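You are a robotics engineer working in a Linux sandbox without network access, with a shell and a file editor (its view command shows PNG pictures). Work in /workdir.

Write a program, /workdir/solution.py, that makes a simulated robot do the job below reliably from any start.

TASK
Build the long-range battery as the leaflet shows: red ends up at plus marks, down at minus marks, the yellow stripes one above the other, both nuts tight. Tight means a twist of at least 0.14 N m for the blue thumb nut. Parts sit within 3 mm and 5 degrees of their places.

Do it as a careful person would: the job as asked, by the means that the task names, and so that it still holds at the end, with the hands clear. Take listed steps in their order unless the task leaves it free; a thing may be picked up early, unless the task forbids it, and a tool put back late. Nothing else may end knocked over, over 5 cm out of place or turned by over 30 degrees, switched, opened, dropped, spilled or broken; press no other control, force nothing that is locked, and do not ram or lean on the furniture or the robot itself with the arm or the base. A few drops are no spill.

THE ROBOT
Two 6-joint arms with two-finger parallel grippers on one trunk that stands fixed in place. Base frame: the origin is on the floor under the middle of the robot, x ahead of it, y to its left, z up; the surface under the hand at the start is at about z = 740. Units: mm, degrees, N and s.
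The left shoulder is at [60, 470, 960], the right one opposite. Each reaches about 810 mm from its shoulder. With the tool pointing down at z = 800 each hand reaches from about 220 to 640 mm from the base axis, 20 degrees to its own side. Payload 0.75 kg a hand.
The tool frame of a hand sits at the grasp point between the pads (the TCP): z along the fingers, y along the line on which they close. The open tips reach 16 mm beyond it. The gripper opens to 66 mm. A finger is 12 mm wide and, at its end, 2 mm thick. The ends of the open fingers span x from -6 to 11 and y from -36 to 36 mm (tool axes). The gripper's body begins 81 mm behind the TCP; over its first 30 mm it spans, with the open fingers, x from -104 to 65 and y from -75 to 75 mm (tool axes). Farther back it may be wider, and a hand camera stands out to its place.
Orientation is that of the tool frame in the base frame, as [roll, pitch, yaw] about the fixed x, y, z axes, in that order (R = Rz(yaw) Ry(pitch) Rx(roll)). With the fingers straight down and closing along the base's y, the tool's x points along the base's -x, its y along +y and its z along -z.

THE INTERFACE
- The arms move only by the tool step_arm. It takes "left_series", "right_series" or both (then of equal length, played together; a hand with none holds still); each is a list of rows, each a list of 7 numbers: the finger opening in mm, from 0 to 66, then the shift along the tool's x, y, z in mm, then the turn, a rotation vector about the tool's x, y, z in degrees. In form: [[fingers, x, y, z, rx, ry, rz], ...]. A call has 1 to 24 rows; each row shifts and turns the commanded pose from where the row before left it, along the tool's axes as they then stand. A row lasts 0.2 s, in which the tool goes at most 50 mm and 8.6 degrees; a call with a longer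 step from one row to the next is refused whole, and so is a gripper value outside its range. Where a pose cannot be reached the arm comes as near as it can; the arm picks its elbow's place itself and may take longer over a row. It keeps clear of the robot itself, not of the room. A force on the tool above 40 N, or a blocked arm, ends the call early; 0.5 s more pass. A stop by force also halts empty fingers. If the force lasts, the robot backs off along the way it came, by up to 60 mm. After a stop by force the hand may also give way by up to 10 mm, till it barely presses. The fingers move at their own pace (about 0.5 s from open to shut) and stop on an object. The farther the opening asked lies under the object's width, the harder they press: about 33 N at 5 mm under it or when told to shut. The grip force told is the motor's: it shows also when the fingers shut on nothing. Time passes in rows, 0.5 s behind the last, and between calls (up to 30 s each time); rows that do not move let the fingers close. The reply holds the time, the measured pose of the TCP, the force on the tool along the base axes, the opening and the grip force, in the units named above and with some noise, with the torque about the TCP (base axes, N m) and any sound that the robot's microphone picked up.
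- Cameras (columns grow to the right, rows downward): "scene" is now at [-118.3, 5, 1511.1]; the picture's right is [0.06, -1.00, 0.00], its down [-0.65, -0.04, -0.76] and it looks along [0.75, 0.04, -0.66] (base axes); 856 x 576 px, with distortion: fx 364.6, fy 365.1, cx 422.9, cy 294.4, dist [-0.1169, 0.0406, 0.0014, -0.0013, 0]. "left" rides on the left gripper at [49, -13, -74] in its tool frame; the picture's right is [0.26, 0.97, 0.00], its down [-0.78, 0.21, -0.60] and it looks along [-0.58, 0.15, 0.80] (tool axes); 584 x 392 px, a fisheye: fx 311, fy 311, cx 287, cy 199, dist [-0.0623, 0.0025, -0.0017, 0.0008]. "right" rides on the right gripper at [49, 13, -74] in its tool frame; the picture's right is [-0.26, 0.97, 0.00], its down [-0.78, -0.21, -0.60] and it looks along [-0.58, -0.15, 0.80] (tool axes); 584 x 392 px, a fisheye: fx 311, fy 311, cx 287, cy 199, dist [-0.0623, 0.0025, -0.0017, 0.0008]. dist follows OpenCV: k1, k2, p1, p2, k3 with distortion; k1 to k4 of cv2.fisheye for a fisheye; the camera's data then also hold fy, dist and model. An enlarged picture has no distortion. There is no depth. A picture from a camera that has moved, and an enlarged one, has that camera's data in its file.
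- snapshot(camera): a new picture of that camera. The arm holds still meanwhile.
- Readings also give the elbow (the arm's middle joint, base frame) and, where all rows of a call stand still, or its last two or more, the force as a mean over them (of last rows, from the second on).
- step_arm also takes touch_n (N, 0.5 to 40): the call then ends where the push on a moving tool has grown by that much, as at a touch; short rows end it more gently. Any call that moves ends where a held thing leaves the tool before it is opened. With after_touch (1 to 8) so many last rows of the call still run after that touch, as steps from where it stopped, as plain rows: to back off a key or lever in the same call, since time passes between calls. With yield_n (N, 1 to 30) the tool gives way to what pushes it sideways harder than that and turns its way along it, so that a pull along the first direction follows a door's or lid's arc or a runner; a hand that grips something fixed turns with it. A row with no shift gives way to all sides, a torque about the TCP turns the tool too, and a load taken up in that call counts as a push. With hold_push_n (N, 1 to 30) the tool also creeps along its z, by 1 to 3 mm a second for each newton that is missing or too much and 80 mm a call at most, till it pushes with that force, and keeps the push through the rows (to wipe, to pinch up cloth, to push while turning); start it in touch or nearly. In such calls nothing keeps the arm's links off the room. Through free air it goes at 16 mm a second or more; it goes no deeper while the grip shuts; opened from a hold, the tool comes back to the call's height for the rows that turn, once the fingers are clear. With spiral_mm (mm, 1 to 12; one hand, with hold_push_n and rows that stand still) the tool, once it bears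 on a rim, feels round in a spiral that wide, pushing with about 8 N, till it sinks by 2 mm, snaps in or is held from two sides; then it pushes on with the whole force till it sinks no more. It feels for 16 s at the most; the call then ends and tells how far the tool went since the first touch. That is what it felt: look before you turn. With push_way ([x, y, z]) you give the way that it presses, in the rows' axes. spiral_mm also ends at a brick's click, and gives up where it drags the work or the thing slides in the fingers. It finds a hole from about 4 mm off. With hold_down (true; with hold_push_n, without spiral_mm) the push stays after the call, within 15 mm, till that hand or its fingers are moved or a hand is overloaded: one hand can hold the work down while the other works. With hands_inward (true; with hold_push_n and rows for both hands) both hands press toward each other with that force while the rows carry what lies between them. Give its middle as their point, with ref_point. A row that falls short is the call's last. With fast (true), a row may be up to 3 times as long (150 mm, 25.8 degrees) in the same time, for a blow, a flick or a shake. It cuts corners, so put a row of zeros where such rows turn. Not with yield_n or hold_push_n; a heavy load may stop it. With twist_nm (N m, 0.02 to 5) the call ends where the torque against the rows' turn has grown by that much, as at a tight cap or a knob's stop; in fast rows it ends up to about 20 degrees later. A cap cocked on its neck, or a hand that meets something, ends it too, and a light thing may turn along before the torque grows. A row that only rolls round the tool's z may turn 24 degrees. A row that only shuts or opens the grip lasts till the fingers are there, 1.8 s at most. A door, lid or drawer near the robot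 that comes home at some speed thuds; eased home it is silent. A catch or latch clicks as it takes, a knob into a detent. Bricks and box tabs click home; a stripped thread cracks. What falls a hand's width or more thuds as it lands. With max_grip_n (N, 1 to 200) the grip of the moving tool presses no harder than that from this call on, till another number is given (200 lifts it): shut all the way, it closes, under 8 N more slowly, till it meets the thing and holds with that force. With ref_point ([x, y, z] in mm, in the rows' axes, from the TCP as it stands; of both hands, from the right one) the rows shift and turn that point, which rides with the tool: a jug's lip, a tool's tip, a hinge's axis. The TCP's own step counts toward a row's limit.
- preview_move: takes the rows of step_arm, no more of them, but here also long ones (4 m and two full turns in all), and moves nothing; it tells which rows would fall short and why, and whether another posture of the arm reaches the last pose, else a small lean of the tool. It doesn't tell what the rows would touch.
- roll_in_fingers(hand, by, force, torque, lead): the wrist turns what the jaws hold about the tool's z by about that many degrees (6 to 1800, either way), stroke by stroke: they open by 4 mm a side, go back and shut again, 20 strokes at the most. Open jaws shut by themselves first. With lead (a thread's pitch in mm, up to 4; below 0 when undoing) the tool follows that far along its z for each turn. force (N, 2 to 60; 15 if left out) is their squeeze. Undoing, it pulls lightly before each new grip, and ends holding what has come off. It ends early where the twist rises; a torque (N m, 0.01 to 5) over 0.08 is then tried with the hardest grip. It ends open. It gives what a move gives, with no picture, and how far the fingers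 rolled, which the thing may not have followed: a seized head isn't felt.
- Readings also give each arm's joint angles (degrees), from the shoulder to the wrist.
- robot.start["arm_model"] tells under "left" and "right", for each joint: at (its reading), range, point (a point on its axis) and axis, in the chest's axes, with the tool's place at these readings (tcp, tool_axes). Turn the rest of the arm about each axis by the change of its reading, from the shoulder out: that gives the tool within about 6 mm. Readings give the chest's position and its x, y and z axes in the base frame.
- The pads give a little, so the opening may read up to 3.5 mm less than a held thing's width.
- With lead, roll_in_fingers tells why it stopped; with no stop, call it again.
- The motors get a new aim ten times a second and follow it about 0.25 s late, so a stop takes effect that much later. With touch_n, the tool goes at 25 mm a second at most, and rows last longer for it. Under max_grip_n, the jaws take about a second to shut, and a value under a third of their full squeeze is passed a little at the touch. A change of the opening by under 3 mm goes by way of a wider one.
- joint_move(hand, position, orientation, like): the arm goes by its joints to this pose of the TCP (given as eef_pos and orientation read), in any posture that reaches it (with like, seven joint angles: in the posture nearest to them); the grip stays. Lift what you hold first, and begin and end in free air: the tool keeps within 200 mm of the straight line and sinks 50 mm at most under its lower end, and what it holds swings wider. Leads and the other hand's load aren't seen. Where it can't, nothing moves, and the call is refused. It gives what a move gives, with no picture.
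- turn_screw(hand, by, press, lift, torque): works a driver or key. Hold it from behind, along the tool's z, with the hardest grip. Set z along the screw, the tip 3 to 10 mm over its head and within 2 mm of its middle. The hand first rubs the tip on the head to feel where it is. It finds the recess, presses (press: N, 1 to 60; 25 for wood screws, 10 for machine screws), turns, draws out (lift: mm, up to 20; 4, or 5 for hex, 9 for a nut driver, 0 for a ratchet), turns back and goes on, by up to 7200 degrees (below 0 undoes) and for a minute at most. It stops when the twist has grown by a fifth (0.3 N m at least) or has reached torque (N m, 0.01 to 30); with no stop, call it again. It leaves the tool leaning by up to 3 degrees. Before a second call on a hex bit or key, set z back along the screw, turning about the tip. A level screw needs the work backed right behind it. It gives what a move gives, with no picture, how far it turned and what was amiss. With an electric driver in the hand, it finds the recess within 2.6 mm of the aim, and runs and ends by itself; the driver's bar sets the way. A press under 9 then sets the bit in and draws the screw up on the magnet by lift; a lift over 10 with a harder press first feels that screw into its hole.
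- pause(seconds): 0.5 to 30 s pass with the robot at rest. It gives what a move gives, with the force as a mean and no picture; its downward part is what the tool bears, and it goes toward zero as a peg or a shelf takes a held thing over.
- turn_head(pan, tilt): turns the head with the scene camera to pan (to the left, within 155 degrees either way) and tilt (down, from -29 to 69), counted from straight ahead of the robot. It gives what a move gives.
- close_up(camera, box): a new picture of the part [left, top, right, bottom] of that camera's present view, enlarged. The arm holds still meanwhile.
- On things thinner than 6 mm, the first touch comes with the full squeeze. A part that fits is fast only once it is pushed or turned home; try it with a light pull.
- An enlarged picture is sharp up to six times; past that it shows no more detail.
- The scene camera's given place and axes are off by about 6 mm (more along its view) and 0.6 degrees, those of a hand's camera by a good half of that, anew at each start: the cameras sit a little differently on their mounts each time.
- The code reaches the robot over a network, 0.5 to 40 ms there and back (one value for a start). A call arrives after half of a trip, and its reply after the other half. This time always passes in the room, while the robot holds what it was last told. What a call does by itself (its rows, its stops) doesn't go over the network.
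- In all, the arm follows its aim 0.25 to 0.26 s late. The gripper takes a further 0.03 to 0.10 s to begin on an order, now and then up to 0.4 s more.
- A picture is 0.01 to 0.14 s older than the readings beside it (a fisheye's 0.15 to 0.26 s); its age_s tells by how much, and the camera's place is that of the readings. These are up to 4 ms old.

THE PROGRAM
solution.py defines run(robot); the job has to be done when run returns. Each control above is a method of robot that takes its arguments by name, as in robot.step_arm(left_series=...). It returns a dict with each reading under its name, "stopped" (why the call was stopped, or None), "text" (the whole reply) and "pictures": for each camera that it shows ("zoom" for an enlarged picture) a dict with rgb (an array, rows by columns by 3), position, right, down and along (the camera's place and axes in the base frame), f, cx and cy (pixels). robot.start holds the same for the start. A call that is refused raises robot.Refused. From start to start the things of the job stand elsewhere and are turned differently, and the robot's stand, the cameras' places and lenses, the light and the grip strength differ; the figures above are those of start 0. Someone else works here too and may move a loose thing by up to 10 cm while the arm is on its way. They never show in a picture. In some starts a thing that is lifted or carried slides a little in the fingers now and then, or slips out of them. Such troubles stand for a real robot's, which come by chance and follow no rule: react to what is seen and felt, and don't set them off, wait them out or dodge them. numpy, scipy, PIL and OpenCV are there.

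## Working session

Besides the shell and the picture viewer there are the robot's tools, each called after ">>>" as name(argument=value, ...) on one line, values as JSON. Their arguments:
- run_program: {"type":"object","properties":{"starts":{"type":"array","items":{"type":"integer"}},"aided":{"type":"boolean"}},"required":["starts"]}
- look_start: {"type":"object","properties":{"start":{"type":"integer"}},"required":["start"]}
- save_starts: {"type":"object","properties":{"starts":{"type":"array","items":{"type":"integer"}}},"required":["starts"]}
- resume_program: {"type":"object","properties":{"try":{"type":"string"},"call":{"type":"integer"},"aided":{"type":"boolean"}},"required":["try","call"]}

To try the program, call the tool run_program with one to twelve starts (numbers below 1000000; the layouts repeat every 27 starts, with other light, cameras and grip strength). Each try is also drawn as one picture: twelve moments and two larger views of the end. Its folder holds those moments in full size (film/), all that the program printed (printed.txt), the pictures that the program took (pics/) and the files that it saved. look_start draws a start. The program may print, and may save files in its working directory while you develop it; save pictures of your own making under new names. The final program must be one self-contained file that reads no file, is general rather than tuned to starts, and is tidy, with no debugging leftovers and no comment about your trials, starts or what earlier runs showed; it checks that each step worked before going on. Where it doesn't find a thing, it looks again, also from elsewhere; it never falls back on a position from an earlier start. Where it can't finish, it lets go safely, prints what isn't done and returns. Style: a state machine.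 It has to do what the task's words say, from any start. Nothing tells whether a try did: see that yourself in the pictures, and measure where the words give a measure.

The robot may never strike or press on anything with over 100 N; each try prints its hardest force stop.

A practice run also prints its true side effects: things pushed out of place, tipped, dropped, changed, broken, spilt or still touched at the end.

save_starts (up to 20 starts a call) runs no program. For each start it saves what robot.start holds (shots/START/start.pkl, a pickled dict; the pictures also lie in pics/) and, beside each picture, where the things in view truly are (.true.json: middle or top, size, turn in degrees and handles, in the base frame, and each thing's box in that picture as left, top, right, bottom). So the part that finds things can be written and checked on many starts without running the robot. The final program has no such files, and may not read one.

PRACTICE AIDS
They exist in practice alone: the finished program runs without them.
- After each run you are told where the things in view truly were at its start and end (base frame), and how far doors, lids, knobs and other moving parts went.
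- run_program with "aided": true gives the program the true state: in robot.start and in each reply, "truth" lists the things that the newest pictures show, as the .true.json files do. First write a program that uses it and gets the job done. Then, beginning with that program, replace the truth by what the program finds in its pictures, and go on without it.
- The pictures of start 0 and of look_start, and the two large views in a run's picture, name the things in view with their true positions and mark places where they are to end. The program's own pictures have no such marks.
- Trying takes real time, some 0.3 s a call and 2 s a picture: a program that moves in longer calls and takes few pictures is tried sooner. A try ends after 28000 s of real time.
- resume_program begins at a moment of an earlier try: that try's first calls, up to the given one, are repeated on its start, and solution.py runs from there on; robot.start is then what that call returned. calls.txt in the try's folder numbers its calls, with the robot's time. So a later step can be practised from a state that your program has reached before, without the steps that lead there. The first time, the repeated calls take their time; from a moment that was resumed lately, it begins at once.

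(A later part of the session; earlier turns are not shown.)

```bash
cd /workdir; cat src/a_geom.py src/e_arm.py
```

```text
"""Builds the long-range battery: six cells, the contact lid and two thumb nuts.

Lengths are in mm and angles in degrees.  A pose is a 4 x 4 matrix.  The scene camera
maps the bench; every grasp and every fit is then guided by the hand's own camera.
"""
import copy
import itertools

import cv2
import numpy as np
from numpy.linalg import inv, norm
from scipy.ndimage import maximum_filter1d
from scipy.optimize import least_squares, linear_sum_assignment
from scipy.spatial import ConvexHull
from scipy.spatial.transform import Rotation


# ---------------------------------------------------------------- geometry

def turn(vector):
    """Rotation matrix of a rotation vector."""
    return cv2.Rodrigues(np.radians(np.asarray(vector, float)))[0]


def turn_of(rotation):
    return np.degrees(Rotation.from_matrix(rotation).as_rotvec())


def pose(place=(0, 0, 0), rotation=np.eye(3)):
    matrix = np.eye(4)
    matrix[:3, :3] = rotation
    matrix[:3, 3] = place
    return matrix


def level(x, y, z, yaw=0.0):
    return pose((x, y, z), turn((0, 0, yaw)))


def apply(matrix, points):
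    return np.asarray(points, float) @ matrix[:3, :3].T + matrix[:3, 3]


def raised(matrix, height):
    return pose((0, 0, height)) @ matrix


def yaw_of(matrix):
    return np.degrees(np.arctan2(matrix[1, 0], matrix[0, 0]))


def tilt_of(matrix):
    return np.degrees(np.arccos(np.clip(matrix[2, 2], -1, 1)))


def wrap(angle):
    return (angle + 180) % 360 - 180


def swing(start, end):
    """The smallest rotation that takes one unit vector to another."""
    axis = np.cross(start, end)
    return turn(axis / (norm(axis) + 1e-12) * np.degrees(np.arctan2(norm(axis), start @ end)))


def frame_from_axes(axes, place):
    u, _, vt = np.linalg.svd(np.array(axes, float).T)
    return pose(place, u @ vt)


def ring(radius, z, x=0.0, y=0.0, corners=32):
    angle = np.arange(corners) * 2 * np.pi / corners
    return np.c_[x + radius * np.cos(angle), y + radius * np.sin(angle), np.full(corners, z)]


def rectangle(a, b, z, x=0.0, y=0.0, radius=0.0):
    """Counter-clockwise outline with half sides a and b."""
    points = []
    for quarter, (sx, sy) in enumerate(((1, 1), (-1, 1), (-1, -1), (1, -1))):
        for angle in (quarter + np.linspace(0, 1, 4 if radius else 1)) * np.pi / 2:
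            points.append((x + sx * (a - radius) + radius * np.cos(angle),
                           y + sy * (b - radius) + radius * np.sin(angle), z))
    return np.array(points)


def plus_sign(a, b, z, x, y):
    arm = np.array([(a, b, 0), (b, b, 0), (b, a, 0)])
    return np.vstack([apply(level(x, y, z, 90 * k), arm) for k in range(4)])


def box(xs, ys, zs):
    return np.array(list(itertools.product(xs, ys, zs)), float)



# ---------------------------------------------------------------- one arm

JOINT_LOW = np.array([-170, -80, 22, -100, 14, -168])
JOINT_HIGH = np.array([170, 78, 150, 100, 122, 168])
FRICTION = np.array([0.32, 0.68, 0.42, 0.2, 0.12, 0.22])
SAG = np.array([0, 0.12, 0.12, 0.45, 0.5, 0])
ERROR_SPREAD = np.array([1, 1, 1, 3, 3, 3, 12, 12, 4, 0.4, 0.4])


class Trouble(Exception):
    """A step did not work out; the job goes on from a fresh look."""


class Link:
    """Calls the robot and keeps its newest readings."""

    def __init__(self, robot):
        self.robot, self.readings = robot, dict(robot.start)

    def call(self, name, **arguments):
        try:
            reply = getattr(self.robot, name)(**arguments)
        except self.robot.Refused as refusal:
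            raise Trouble(f"{name} was refused: {refusal}") from None
        self.readings.update(reply)
        return reply

    def close_up(self, camera, corners):
        return View(self.call("close_up", camera=camera, box=[int(v) for v in corners])["pictures"]["zoom"])


class Arm:
    """Kinematics and motion.  Joints: heading, shoulder, elbow, roll, pitch and spin.

    The readings come from the motors; `error` (joint offsets, shift and tilt of the shoulder)
    turns them into the true pose.  The soft joints stop short of their command by FRICTION
    and sag under the hand's weight.
    """

    def __init__(self, link, side):
        self.link, self.side = link, side
        start = link.robot.start
        model = start["arm_model"][side]
        points = np.vstack([model["point"], model["tcp"]])[[1, 3, 5, 7]]
        self.shoulder = points[0] + start["chest position"]
        self.lengths = norm(np.diff(points, axis=0), axis=1)
        self.lens = Lens(start["pictures"][side])
        self.mount = inv(self.reading()) @ self.lens.frame
        self.error, self.calibrated_at = np.zeros(11), None
        self.bias = np.zeros(6)
        self.breakaway = {way: np.array([0.5, 0, 0.65]) for way in (-1, 1)}
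        self.command = self.centre = self.joints
        self.opening = self.read("grip_width")

    def read(self, name):
        return self.link.readings[f"{self.side}_{name}"]

    def reading(self):
        rotation = Rotation.from_euler("xyz", self.read("orientation"), degrees=True)
        return pose(self.read("eef_pos"), rotation.as_matrix())

    def chain(self, joints):
        upper = turn((0, 0, joints[0])) @ turn((0, joints[1], 0))
        fore = upper @ turn((0, joints[2], 0))
        hand = fore @ turn((0, 0, joints[3])) @ turn((0, joints[4], 0)) @ turn((0, 0, joints[5]))
        return pose(self.shoulder + self.lengths @ np.array([upper[:, 2], fore[:, 2], hand[:, 2]]), hand)

    def angles(self, tools):
        """Inverse of chain, for one pose or many; beyond the reach the elbow comes out straight."""
        a, b, c = self.lengths
        x, y, z = (tools[..., :3, 3] - c * tools[..., :3, 2] - self.shoulder).T
        elbow = np.arccos(np.clip((x * x + y * y + z * z - a * a - b * b) / (2 * a * b), -1, 1))
        shoulder = np.arctan2(np.hypot(x, y), z) - np.arctan2(b * np.sin(elbow), a + b * np.cos(elbow))
        heading = np.arctan2(y, x)
        hand = Rotation.from_euler("zy", -np.array([heading, shoulder + elbow]).T).as_matrix() @ tools[..., :3, :3]
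        wrist = [np.arctan2(hand[..., 1, 2], hand[..., 0, 2]), np.arccos(np.clip(hand[..., 2, 2], -1, 1)),
                 np.arctan2(hand[..., 2, 1], -hand[..., 2, 0])]
        return np.degrees([heading, shoulder, elbow, *wrist]).T

    def base(self):
        return pose(self.shoulder + self.error[6:9], turn((*self.error[9:], 0))) @ pose(-self.shoulder)

    def true(self, joints):
        return self.base() @ self.chain(joints + self.error[:6])

    def solve(self, tools):
        return self.angles(inv(self.base()) @ tools) - self.error[:6]

    @property
    def joints(self):
        return self.angles(self.reading())

    @property
    def tool(self):
        return self.true(self.joints)

    def heading(self, place):
        return np.degrees(np.arctan2(*(place[:2, 3] - self.shoulder[:2])[::-1]))

    def within_reach(self, tool):
        """That pose, drawn toward the shoulder as far as the elbow needs."""
        while self.solve(tool)[2] < JOINT_LOW[2]:
            tool = pose(-3 * turn((0, 0, self.heading(tool)))[:, 0]) @ tool
        return tool

    def jacobian(self, joints, point):
        """How far a point of the tool goes for a degree of each joint."""
        places = np.array([apply(self.true(joints + step), point) for step in np.eye(7, 6) * 0.01])
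        return (places[:6] - places[6]).T / 0.01

    def balance(self, joints):
        """The command that pushes no joint away from these angles."""
        return joints + self.bias + SAG * self.jacobian(joints, (0, 0, -100))[2]

    def calibrate(self, sightings, place):
        """Sets `error` from joint angles and the poses, in the tool frame, of a thing at that place."""
        def misfit(error):
            self.error = error
            offs = [inv(place) @ self.true(joints) @ seen for joints, seen in sightings]
            return np.concatenate([error / ERROR_SPREAD]
                                  + [np.r_[turn_of(off[:3, :3]) / 0.15, off[:3, 3] / 0.4] for off in offs])

        self.error = least_squares(misfit, self.error).x

    def jump(self, tool):
        """A move by the joints through free air, after which the command is known exactly."""
        command = self.balance(self.solve(tool))
        target = self.chain(command)
        reply = self.link.call(
            "joint_move", hand=self.side, position=target[:3, 3].tolist(), like=self.read("joint angles"),
            orientation=Rotation.from_matrix(target[:3, :3]).as_euler("xyz", degrees=True).tolist())
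        self.command = self.centre = command
        self.heed(reply)

    def heed(self, reply, harmless=()):
        """Tells whether a move ran to its end.  A stop is a trouble, unless for a harmless reason."""
        if reply["stopped"]:
            self.command, self.centre = self.joints, self.balance(self.joints)
            if not any(reason in reply["stopped"] for reason in harmless):
                raise Trouble(reply["stopped"])
        return not reply["stopped"]

    def send(self, steps, harmless=(), **options):
        rows = [[float(self.opening), *map(float, step)] for step in steps]
        calls = [{self.side + "_series": rows[first:first + 24], **options} for first in range(0, len(rows), 24)]
        return all(self.heed(self.link.call("step_arm", **call), harmless) for call in calls)

    def play(self, commands):
        """Sends joint commands as rows, split where a step would be too long."""
        rows = []
        for command in commands:
            for count in itertools.count(int(np.abs(command - self.command).max() / 8) + 1):
                poses = [self.chain(joints) for joints in np.linspace(self.command, command, count + 1)]
                steps = [inv(a) @ b for a, b in zip(poses, poses[1:])]
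                steps = np.array([np.r_[step[:3, 3], turn_of(step[:3, :3])] for step in steps])
                if (norm(steps.reshape(-1, 2, 3), axis=2) < (36, 8.3)).all():
                    break
            rows.extend(steps)
            self.command = command
        self.send(rows)

    def spin(self, angle, step=23.5, **options):
        """Turns the last joint to that angle; tells whether it got there."""
        change = angle - self.command[5]
        count = int(abs(change) / step) + 1
        self.command, self.centre = np.r_[self.command[:5], angle], np.r_[self.centre[:5], angle]
        return self.send([(0, 0, 0, 0, 0, change / count)] * count, ("torque grew", "left the tool"), **options)

    def twist(self, change):
        """Turns the last joint a little further and reads the torque against it."""
        self.spin(self.command[5] + change)
        return self.read("moment")[2]

    def follow(self, path, free=True):
        """Goes through joint waypoints, leading each joint by its friction."""
        commands, way = [], np.zeros(6)
        start = anchor = self.joints
        for joints in path:
            moving = np.abs(joints - anchor) > 0.15
            way, anchor = np.where(moving, np.sign(joints - anchor), way), np.where(moving, joints, anchor)
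            commands.append(self.balance(joints) + FRICTION * way)
        self.centre = self.balance(path[-1])
        self.play(commands + commands[-1:])
        if free and path[-1][2] > 45:
            lag = (np.abs(self.joints - start) > 1) * np.clip(path[-1] - self.joints, -0.6, 0.6)
            self.bias = np.clip(self.bias + 0.2 * lag, -0.6, 0.6)

    def move(self, *tools, step=32.0, free=True):
        """Takes the TCP along straight lines through these poses."""
        path = [self.joints]
        for tool in tools:
            first, last = path[-1], self.solve(self.within_reach(tool))
            start, end = self.true(first), self.true(last)
            count = int(max(norm(end[:3, 3] - start[:3, 3]) / step, np.abs(last - first).max() / 6.5)) + 1
            for share in np.arange(1, count + 1) / count:
                joints = first + share * (last - first)
                between = pose(start[:3, 3] + share * (end - start)[:3, 3], self.true(joints)[:3, :3])
                exact = self.solve(between)
                path.append(exact if np.abs(exact - joints).max() < 45 and exact[2] > 15 else joints)
        self.follow(path[1:], free)

    def lift(self, height, **options):
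        self.move(raised(self.tool, height), **options)

    def hold(self, change=(0, 0, 0)):
        """The command that keeps the wrist as it is and pushes the first three joints by so much."""
        return np.r_[self.balance(self.joints)[:3] + change, self.centre[3:]]

    def lower(self, change):
        """Turns the shoulder alone."""
        lead = FRICTION[1] * np.sign(change)
        self.play([self.hold((0, lead + share * change, 0)) for share in (0.3, 0.6, 0.85, 1, 1)])

    def aim(self, tip, goal, tolerance=0.55):
        """Trims the heading and the elbow by short pulses, till the shoulder alone would lower
        the tip onto the goal.  Returns the miss that it found at first."""
        def needs():
            speeds = self.jacobian(self.joints, tip)[:, :3]
            need = np.linalg.solve(speeds, goal - apply(self.tool, tip))
            return need, np.abs(need) * norm(speeds - np.outer(speeds[:, 1], speeds[2] / speeds[2, 1]), axis=0)

        need, miss = needs()
        first = norm(miss)
        for _ in range(12):
            if not 0.2 < need[1] < 1.3:
                self.lower(need[1] - 0.65)
                need, miss = needs()
                continue
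            if norm(miss) < tolerance:
                break
            way, wanted = np.where(miss > 0.6 * tolerance, np.sign(need), 0), np.minimum(np.abs(need), 0.7)
            kick = way * (np.where(way > 0, self.breakaway[1], self.breakaway[-1]) + 1.15 * wanted)
            self.play([self.hold(share * kick) for share in (0, 1, 0.3)])
            before, (need, miss) = need, needs()
            gone = (before - need) * way
            short = np.where(gone < 0.3 * wanted, np.maximum(wanted, 0.1), wanted - gone)
            for side, values in self.breakaway.items():
                values[:] = np.clip(values + (way == side) * np.clip(0.7 * short, -0.15, 0.15), 0.25, 1.3)
        return first

    def dip(self, tip, z):
        """Lowers the tip to a height by the shoulder alone; tells how far it stays above it."""
        self.lower((z - apply(self.tool, tip)[2]) / self.jacobian(self.joints, tip)[2, 1])
        return apply(self.tool, tip)[2] - z

    def grip(self, opening):
        self.opening = opening
        if not self.send(np.zeros((3, 6)), ("left the tool",)):
            self.send(np.zeros((3, 6)))
        return self.read("grip_width")

    def picture(self, points, widest=170):
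        """An enlarged picture from the hand's camera, at rest, that shows these points."""
        self.link.call("pause", seconds=0.5)
        pixels = self.lens.pixels(apply(inv(self.tool @ self.mount), points))
        centre = (pixels.min(0) + pixels.max(0)) / 2
        half = np.clip(np.ptp(pixels, axis=0).max() / 2 + 12, 90, widest) * np.array([1, 0.25])
        centre = np.clip(centre, half, self.lens.size - half)
        view = self.link.close_up(self.side, np.r_[centre - half, centre + half])
        view.frame = self.tool @ self.mount
        return view

    def locate(self, view, shape, guesses, spread, search=0.0, blockers=()):
        """The best fit of a shape in a picture just taken; `found` is its pose on the bench."""
        camera, matches = view.frame, []
        screens = moved(fingers(self.read("grip_width")), inv(self.mount)) + moved(blockers, inv(camera))
        for guess in guesses:
            guess = inv(camera) @ guess
            if search:
                guess = slid(view, shape, guess, min(170, search * view.focal[0] / guess[2, 3]), screens)[0]
            matches.append(Match(view, shape, guess, spread, 24 if spread[0] > 2 else 12, screens))
        match = max(matches, key=Match.merit)
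        match.found = camera @ match.pose
        return match

    def find_camera(self):
        """Sets the camera's mount by where it sees the fingers."""
        shape = fingers(self.read("grip_width"))
        view = self.picture(apply(self.tool, box((0, 8), (-36, 36), (10,))))
        match = Match(view, shape, slid(view, shape, inv(self.mount), 80)[0], (0.5, 0.5, 0.5, 4, 4, 4))
        if match.quality() > 0.35:
            self.mount = inv(match.pose)
        return match.quality() > 0.35
```

```bash
cd /workdir; cat src/c_shapes.py src/d_scene.py
```

```text
# ---------------------------------------------------------------- the parts

UP, DOWN = np.array([0, 0, 1.0]), np.array([0, 0, -1.0])
TABLE = 740.0
SOCKETS = [(x, y) for y in (22, -22) for x in (0, -25, 25)]
STUDS = [(-49, 9), (49, 9)]
RACK_HOLES = (-42, 0, 42)
SOCKET_FLOOR, HOLDER_TOP, CELL_TOP, LID_TOP, STUD_TOP = 5.0, 20.0, 75.0, 81.1, 87.5
CELL_LENGTH, NUT_HEIGHT, THREAD_PITCH = 70.0, 14.0, 0.8
FLIP = pose((0, 0, CELL_LENGTH), turn((180, 0, 0)))


def lathe(profile, x=0.0, y=0.0, corners=32):
    return [ring(radius, z, x, y, corners) for radius, z in profile]


def slab(a, b, top, radius, chamfer):
    return [rectangle(a, b, 0, radius=radius), rectangle(a, b, top - chamfer, radius=radius),
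            rectangle(a - chamfer, b - chamfer, top, radius=radius - chamfer)]


def mark_place(socket):
    return socket[0], 5.2 * np.sign(socket[1]), 20.3


def mark(socket):
    """The mark beside a socket, in the leaflet's zigzag."""
    x, y, z = mark_place(socket)
    if (x != 0) == (y > 0):
        return Part(plus_sign(3.86, 1.06, z, x, y), RED, UP, name="mark")
    return Part(rectangle(3.85, 1.05, z, x, y), LIGHT, UP, name="mark")


def stud(x, y):
    return Part(lathe([(2.47, HOLDER_TOP), (2.47, STUD_TOP - 1.5), (1.2, STUD_TOP)], x, y, 16),
                EITHER, slack=0.15, name="stud")


HOLDER_SHAPE = ([Part(slab(61, 38, HOLDER_TOP, 6.2, 0.83), DARK, name="body")]
                + [Part(ring(10.9, 19.1, *socket), DARK, UP, name="socket") for socket in SOCKETS]
                + [mark(socket) for socket in SOCKETS] + [stud(*place) for place in STUDS])
LID_SHAPE = ([Part(slab(61, 38.05, 6.1, 6.3, 1.0), DARK, name="plate"),
              Part(box((50, -50), (-38.2,), (4.6, 0.8))[[0, 2, 3, 1]], YELLOW, (0, -1, 0), 0.3, "stripe"),
              Part(rectangle(15, 15, 22.1), TEAL, UP, name="label"),
              Part([rectangle(18, 20, 6.1, radius=2), rectangle(18, 20, 20, radius=2),
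                    rectangle(17.4, 19.4, 21.4, radius=1.4), rectangle(16, 18, 22)], EITHER, slack=0.3, name="block"),
              Part(box((-7.8, 7.8), (-19.9, -24.4), (9.3, 17)), YELLOW, slack=0.3, name="plug")]
             + [Part(ring(2.87, 5.3, *place), DARK, UP, name="hole") for place in STUDS])
CELL_SHAPE = [Part(lathe([(9.7, 0), (10.5, 0.8), (10.5, 56.55)]), TEAL, name="sleeve"),
              Part(lathe([(10.5, 56.55), (10.5, 68.7), (9.7, 69.5)]), RED, name="band"),
              Part(ring(4.5, 69.7), TEAL, UP, name="button"), Part(ring(7.9, 0), RED, DOWN, name="base")]
RACK_SHAPE = ([Part(slab(66, 26, 20, 4, 1), YELLOW, slack=0.6, name="body")]
              + [Part(ring(11.3, 19.5, x), DARK, UP, 0.5, "socket") for x in RACK_HOLES])
NUT_SHAPE = [Part(lathe([(8.9, 0), (9.3, 0.6), (9.3, 13.4), (8.9, NUT_HEIGHT)]), BLUE, slack=0.35, name="knurl"),
             Part(ring(2.9, 13.4), EITHER, UP, 0.2, "bore"), Part(ring(2.9, 0.6), EITHER, DOWN, 0.2, "bore")]
FINGER = np.array([(-1.6, -0.06, 16.0), (8.42, -0.06, 15.9), (-1.24, 1.62, 16.93), (8.08, 1.62, 16.84),
                   (-15.75, 3.83, -23.86), (17.58, 3.83, -24.19), (-14.3, 19.94, -23.87), (16.15, 19.94, -24.17)])
HAND_BODY = [Part(box((-104, 65), (-75, 75), (-81, -220)), None), Part(box((30, 68), (-35, 35), (-70, -81)), None)]


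def fingers(opening):
    """The finger ends in the tool frame, and their roots as a mere screen."""
    parts = []
    for side in (-1, 1):
        root = np.vstack([FINGER[4:] + (0, 0, 2), box((-27, 26), (7, 36), (-60, -81))])
        for points, tone in ((FINGER, DARK), (root * (1.1, 1, 1) + (0, -0.6, 0), None)):
            parts.append(Part((points + (0, opening / 2, 0)) * (1, side, 1), tone, name="finger"))
    return parts


def column(radius, low, high, x=0.0, y=0.0):
    heights = np.linspace(low, high, int((high - low) / 9) + 2)
    return np.vstack(lathe([(radius, z) for z in heights], x, y, 10 if radius > 5 else 4))


def sheet(a, b, z):
    return box(np.linspace(-a, a, int(a / 4.5) + 2), np.linspace(-b, b, int(b / 4.5) + 2), (z,))


def downward(yaw, lean=0.0):
    """Fingers down; a lean below zero takes the hand's body toward its camera's side."""
    return turn((0, 0, yaw)) @ turn((0, 180 + lean, 0))


def pinch(point, pad, yaw, lean, floor=None):
    """The tool's pose that puts a point of the pads on a part's point; with `floor`, at the
    height that keeps the fingertips so far up."""
    rotation = downward(yaw, lean)
    place = np.array(point, float) - rotation @ pad
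    if floor is not None:
        place[2] = floor - (FINGER[:2] @ rotation.T)[:, 2].min()
    return pose(place, rotation)


class Kind:
    """A sort of part.  Its frame stands on the middle of its underside as it is built in.

    cloud: points that the hand must keep off.  grasps: the tool's poses in that frame.
    openings: of the fingers, to take it and to let it go.  widths: what a good grip reads.
    rim, seat: its heights in the holder where it first meets its place and where it rests.
    """

    def __init__(self, name, shape, cloud, grasps=(), openings=(), widths=(), round_=False, rim=0.0, seat=0.0):
        self.name, self.shape, self.cloud, self.grasps = name, shape, cloud, np.array(grasps)
        self.openings, self.widths, self.round, self.rim, self.seat = openings, widths, round_, rim, seat

    def lying(self):
        """The pose of a round part that lies along x, its own x upward."""
        radius, _, length = self.cloud.max(0)
        return frame_from_axes([UP, (0, -1, 0), (1, 0, 0)], (-length / 2, 0, radius))

    def crosswise(self):
        """The grasps, either way round, that take a round part from the side."""
        length = self.cloud[:, 2].max()
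        return np.array([pinch((0, 0, share * length), (3, 0, 11.5), 0, way * lean)
                         for share in (0.3, 0.5, 0.7) for way in (-1, 1) for lean in range(54, 127, 12)])


LEANS = (0, -8, -15, -22, -29, -36, -43, -50, -57)
CELL = dict(cloud=column(10.5, 0, CELL_LENGTH), openings=(40, 28), widths=(17.5, 23), round_=True,
            grasps=[pinch((0, 0, 61), (3, 0, 8 if lean > -55 else 10), 0, lean) for lean in LEANS + (-65, -72)],
            rim=HOLDER_TOP, seat=SOCKET_FLOOR)
RED_UP = Kind("red-up cell", CELL_SHAPE, **CELL)
RED_DOWN = Kind("red-down cell", moved(CELL_SHAPE, FLIP), **CELL)
LID = Kind("lid", LID_SHAPE, np.vstack([sheet(61, 38, 6), sheet(18, 21, 22)]),
           [pinch((0, y, 0), (3.4, 0, 12), yaw, lean, 10.5) for lean in range(-45, 40, 10)
            for yaw, y in ((90, 0), (-90, 0), (0, -2), (180, -2))], (60, 54), (32, 47), False, 87.0, CELL_TOP)
NUT = Kind("nut", NUT_SHAPE, column(9.6, 0, NUT_HEIGHT),
           [pinch((0, 0, 0), (1.2, 0, 11), 0, lean, 2.8) for lean in LEANS], (36, 30), (15, 20.5), True, 88.0, 84.0)
HOLDER = Kind("holder", HOLDER_SHAPE,
              np.vstack([sheet(61, 38, HOLDER_TOP)] + [column(2.5, HOLDER_TOP, STUD_TOP, *at) for at in STUDS]),
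              [pinch((*at, 66), (3, 0, 9), yaw, lean) for at in STUDS for yaw in range(0, 360, 15) for lean in LEANS],
              (26, 22), (2, 7))
RACK = Kind("rack", RACK_SHAPE, sheet(66, 26, 20))


class Thing:
    """A part at a pose."""

    def __init__(self, kind, matrix):
        self.kind, self.pose = kind, matrix

    def within(self, frame):
        return Thing(self.kind, frame @ self.pose)

    def shape(self, slack=0.0, name=None):
        return moved(self.kind.shape, self.pose, slack, name)

    def cloud(self):
        return apply(self.pose, self.kind.cloud)


# ---------------------------------------------------------------- the map of the bench

GRID_STEP = 2.0
GRID = np.stack(np.meshgrid(np.arange(170, 800, GRID_STEP), np.arange(-500, 680, GRID_STEP), indexing="ij"), -1)
SMALL, LARGE = (0.1, 0.1, 0.1, 5, 5, 0.1), (0.1, 0.1, 3, 7, 7, 8)      # how far a first guess may be off


def ramp(value, start, end):
    return np.clip((value - start) / (end - start), 0, 1)


def gap(a, b):
    """Level distance between two poses."""
    return norm(a[:2, 3] - b[:2, 3])


def grid_index(points):
    return np.rint((np.asarray(points)[..., :2] - GRID[0, 0]) / GRID_STEP).astype(np.int32)


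def value_at(image, points):
    index = grid_index(points).clip(0, np.array(image.shape) - 1)
    return image[index[..., 0], index[..., 1]]


def colour_maps(view):
    """How much each pixel looks like the table, or like one of the parts' colours."""
    def basis(pixels):
        u, v = np.moveaxis(pixels / 400 - 1, -1, 0)
        return np.stack([u ** 0, u, v, u * u, u * v, v * v], -1)

    logs = np.log(view.rgb + 4)
    pixels = view.pixels(apply(inv(view.frame), box(range(270, 670, 8), range(-420, 570, 8), (TABLE,))))
    pixels = pixels[view.inside(pixels)]
    samples = view.colours(pixels[None], logs)[0]
    plain = norm(samples - np.median(samples, 0), axis=1) < 0.4
    for _ in range(4):
        fit = np.linalg.lstsq(basis(pixels[plain]), samples[plain], rcond=None)[0]
        plain = norm(samples - basis(pixels) @ fit, axis=1) < 0.2
    table = basis(np.stack(np.meshgrid(*map(np.arange, view.size)), -1)) @ fit
    relative = (logs - table.clip(samples[plain].min(0), samples[plain].max(0))).astype(np.float32)
    light, red, blue = relative.mean(2), relative[..., 0] - relative[..., 1], relative[..., 2] - relative[..., 1]
    hue, relief = np.hypot(red, blue), light - cv2.GaussianBlur(light, (0, 0), 3)
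    return {"table": ramp(light, -0.6, -0.4) * ramp(hue, 0.22, 0.12) * ramp(relief, -0.1, -0.04),
            "dark": ramp(light, -0.45, -0.7) * ramp(hue, 0.4, 0.25),
            "red": ramp(red, 0.35, 0.7) * ramp(blue, -0.35, -0.2),
            "teal": ramp(red, -0.12, -0.3) * ramp(blue, 0.35, 0.2),
            "blue": ramp(blue, 0.25, 0.45) * ramp(red, -0.2, -0.4),
            "wood": ramp(blue, -0.14, -0.28) * ramp(red, 0.75, 0.55) * ramp(red, 0.02, 0.12)}


def patch(image, outer, inner=None, yaw=0.0):
    """Mean of a map over a disc (radius) or a rectangle (half sides), less an inner one."""
    reach = int(norm(np.atleast_1d(outer)) / GRID_STEP) + 1
    steps = np.arange(-reach, reach + 1) * GRID_STEP
    points = np.stack(np.meshgrid(steps, steps, indexing="ij"), -1) @ turn((0, 0, yaw))[:2, :2]

    def within(size):
        return norm(points, axis=2) <= size if np.isscalar(size) else (np.abs(points) <= size).all(2)

    kernel = (within(outer) & ~(within(inner) if inner else np.False_)).astype(np.float32)
    return cv2.filter2D(image, -1, kernel / kernel.sum())


def peaks(scores, least, apart, count):
    """Places and yaws of the best scores; `scores` holds a map for each yaw."""
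    stack, found = np.array(list(scores.values())), []
    best, yaws = stack.max(0), np.array(list(scores))[stack.argmax(0)]
    while len(found) < count and best.max() > least:
        at = np.unravel_index(best.argmax(), best.shape)
        found.append(level(*GRID[at], TABLE, yaws[at]))
        best[norm(GRID - GRID[at], axis=2) < apart] = 0
    return found


class Survey:
    """Finds the things on the table: their colours propose places, their edges confirm them."""

    def __init__(self, views):
        self.views, self.maps = views, [colour_maps(view) for view in views]

    def layer(self, z, *colours):
        """These colours as they appear on the level plane z above the table."""
        total, weight = np.zeros(GRID.shape[:2], np.float32), np.full(GRID.shape[:2], 1e-3, np.float32)
        points = np.dstack([GRID, np.full(GRID.shape[:2], TABLE + z)])
        for view, maps in zip(self.views, self.maps):
            pixels = view.pixels(apply(inv(view.frame), points))
            seen = view.inside(pixels)
            total += seen * view.colours(pixels, np.minimum(sum(maps[name] for name in colours), 1))
            weight += seen
        return total / weight

    def facing(self, place):
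        """The view that shows a place most nearly in its middle."""
        return min(self.views, key=lambda view: np.abs(
            view.pixels(apply(inv(view.frame), place[:3, 3])) / view.size - 0.5).max())

    def fit(self, shape, guess, spread=SMALL, search=0, blockers=()):
        """The match of a shape near a guess; `found` is its pose, brought along the line of sight
        to the height of the guess."""
        view = self.facing(guess)
        back = inv(view.frame)

        def grounded(seen):
            ray = view.frame[:3, :3] @ seen[:3, 3]
            seen = view.frame @ seen
            return pose(ray * (guess[2, 3] - seen[2, 3]) / ray[2]) @ seen

        start = grounded(slid(view, shape, back @ guess, search, step=2)[0]) if search else guess
        match = Match(view, shape, back @ start, spread, 9, moved(blockers, back))
        match.found = grounded(match.pose)
        return match

    def confirm(self, shape, guesses, least, *options, **more):
        """The poses, best first, at which the shape fits with at least that quality."""
        matches = [self.fit(shape, guess, *options, **more) for guess in guesses]
        return [match.found for match in sorted(matches, key=Match.merit, reverse=True) if match.quality() >= least]

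    def plates(self, z, *colours):
        """Where something of the size of the holder or the lid shows, either way round."""
        inside, dark = self.layer(z, *colours), self.layer(z, "dark")
        scores = {yaw: patch(inside, (57, 34), yaw=yaw) - patch(dark, (80, 57), (68, 45), yaw)
                  for yaw in range(0, 180, 6)}
        return [at @ level(0, 0, 0, yaw) for at in peaks(scores, 0.45, 70, 4) for yaw in (0, 180)]

    def holder(self, shape, last):
        """The holder with all that is built into it, or None."""
        found = [] if last is None else self.confirm(shape, [last], 0.6, LARGE, 16)
        if not found and last is not None:
            found = self.confirm(shape, [last @ level(0, 0, 0, yaw) for yaw in range(-48, 49, 6)], 0.55, LARGE, 110)
        found = found or self.confirm(shape, self.plates(14, "dark", "red", "teal"), 0.45, LARGE, 40)
        return found[0] if found else None

    def loose_things(self, holder, assembly):
        """The racks and the parts that stand upright outside the holder."""
        wood, blue = self.layer(14, "wood"), self.layer(8, "blue")
        scores = {yaw: patch(wood, (66, 26), yaw=yaw) - patch(wood, (84, 44), (74, 34), yaw)
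                  for yaw in range(0, 180, 6)}
        racks = self.confirm(RACK.shape, peaks(scores, 0.35, 50, 2), 0.25, (0.1, 0.1, 3, 5, 5, 0.1))
        lids = [at for at in self.plates(6, "dark", "teal") if gap(at, holder) > 70]
        screens = moved(assembly, holder)
        things = [Thing(RACK, at) for at in racks]
        things += [Thing(LID, at) for at in self.confirm(LID.shape, lids, 0.55, LARGE, blockers=screens)[:1]]
        sleeve = patch(self.layer(30, "teal") + self.layer(50, "teal"), 7) / 2
        for hole in [rack @ level(x, 0, SOCKET_FLOOR) for rack in racks for x in RACK_HOLES]:
            if value_at(sleeve, hole[:3, 3]) > 0.6:
                found = self.confirm(RED_DOWN.shape, [hole], 0.4, blockers=moved(RACK.shape[:1], raised(hole, -5)))
                things += [Thing(RED_DOWN, at) for at in found]
        sleeve = patch(self.layer(5, "teal") + self.layer(25, "teal"), 7) / 2
        cap = patch(self.layer(68, "red"), 10, 5)
        cells = peaks({0: np.minimum(sleeve, cap) + sleeve * cap}, 0.6, 19, 12)
        nuts = peaks({0: patch(blue, 9) - 2 * patch(blue, 22, 16)}, 0.3, 18, 8)
        for kind, guesses, least in ((RED_UP, cells, 0.45), (NUT, nuts, 0.4)):
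            for at in self.confirm(kind.shape, guesses, least, blockers=screens):
                outside = (np.abs(apply(inv(holder), at[:3, 3])[:2]) > (63, 40)).any()
                if outside and all(gap(at, thing.pose) > 15 for thing in things):
                    things.append(Thing(kind, at))
        return things

    def strays(self, kind, screens):
        """Cells or nuts that lie on their side, and red-down cells that stand outside the racks."""
        if kind is NUT:
            scores, yaws = {0: patch(self.layer(10, "blue"), 6)}, range(0, 180, 15)
        else:
            body, yaws = self.layer(14, "teal", "red"), (0, 180)
            scores = {yaw: patch(body, (32, 8), yaw=yaw) - patch(body, (46, 22), (40, 16), yaw)
                      for yaw in range(0, 180, 4)}
        guesses = [at @ level(0, 0, 0, yaw) for at in peaks(scores, 0.5, 20, 4) for yaw in yaws]
        found = self.confirm(moved(kind.shape, kind.lying()), guesses, 0.55, (0.1, 0.1, 5, 5, 5, 2), blockers=screens)
        found = [at @ kind.lying() for at in found]
        if kind is RED_DOWN:
            sleeve = patch(self.layer(30, "teal") + self.layer(65, "teal"), 7) / 2
            guesses = peaks({0: sleeve * (1 + patch(self.layer(-8, "red"), 5))}, 1.2, 19, 3)
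            found += self.confirm(kind.shape, guesses, 0.55, blockers=screens)
        return [Thing(kind, at) for at in found]


class Ground:
    """The table apart from the job's things: how far each place is from its edges and from
    other objects, and a slope over whatever stands at the back, the leaflet above all."""

    def __init__(self, survey, things, before):
        clutter = (survey.layer(0, "table") < 0.75).astype(np.uint8)
        self.clutter = clutter = clutter & before.clutter if before else clutter
        for thing in things:
            eye, points = survey.facing(thing.pose).frame[:3, 3], thing.cloud()
            shadow = eye + (points - eye) * (TABLE - eye[2]) / (points[:, 2:] - eye[2])
            outline = cv2.convexHull(grid_index(np.vstack([points, shadow]))[:, ::-1].copy())
            cv2.fillConvexPoly(clutter, outline, 0)
            cv2.polylines(clutter, [outline], True, 0, 9)
        _, labels, sizes, _ = cv2.connectedComponentsWithStats(cv2.dilate(clutter, np.ones((3, 3))))
        large = (sizes[:, 2:4].max(1) * GRID_STEP > 70)[labels] & (labels > 0)
        self.room = GRID_STEP * cv2.distanceTransform((~large).astype(np.uint8), cv2.DIST_L2, 3)
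        back = np.maximum.accumulate(large & (GRID[..., 0] > 560), axis=0).astype(np.uint8)
        self.depth = GRID_STEP * cv2.morphologyEx(back, cv2.MORPH_CLOSE, np.ones((1, 41))).cumsum(0)
        behind = ((self.depth > 0) & (self.depth < 90))[::4, ::8]
        self.backdrop = np.c_[GRID[::4, ::8][behind] - (15, 0), TABLE + 3.2 * self.depth[::4, ::8][behind]]

    def bears(self, thing):
        """False for what is merely drawn on the leaflet."""
        return value_at(self.depth, thing.pose[:3, 3]) < 20
```

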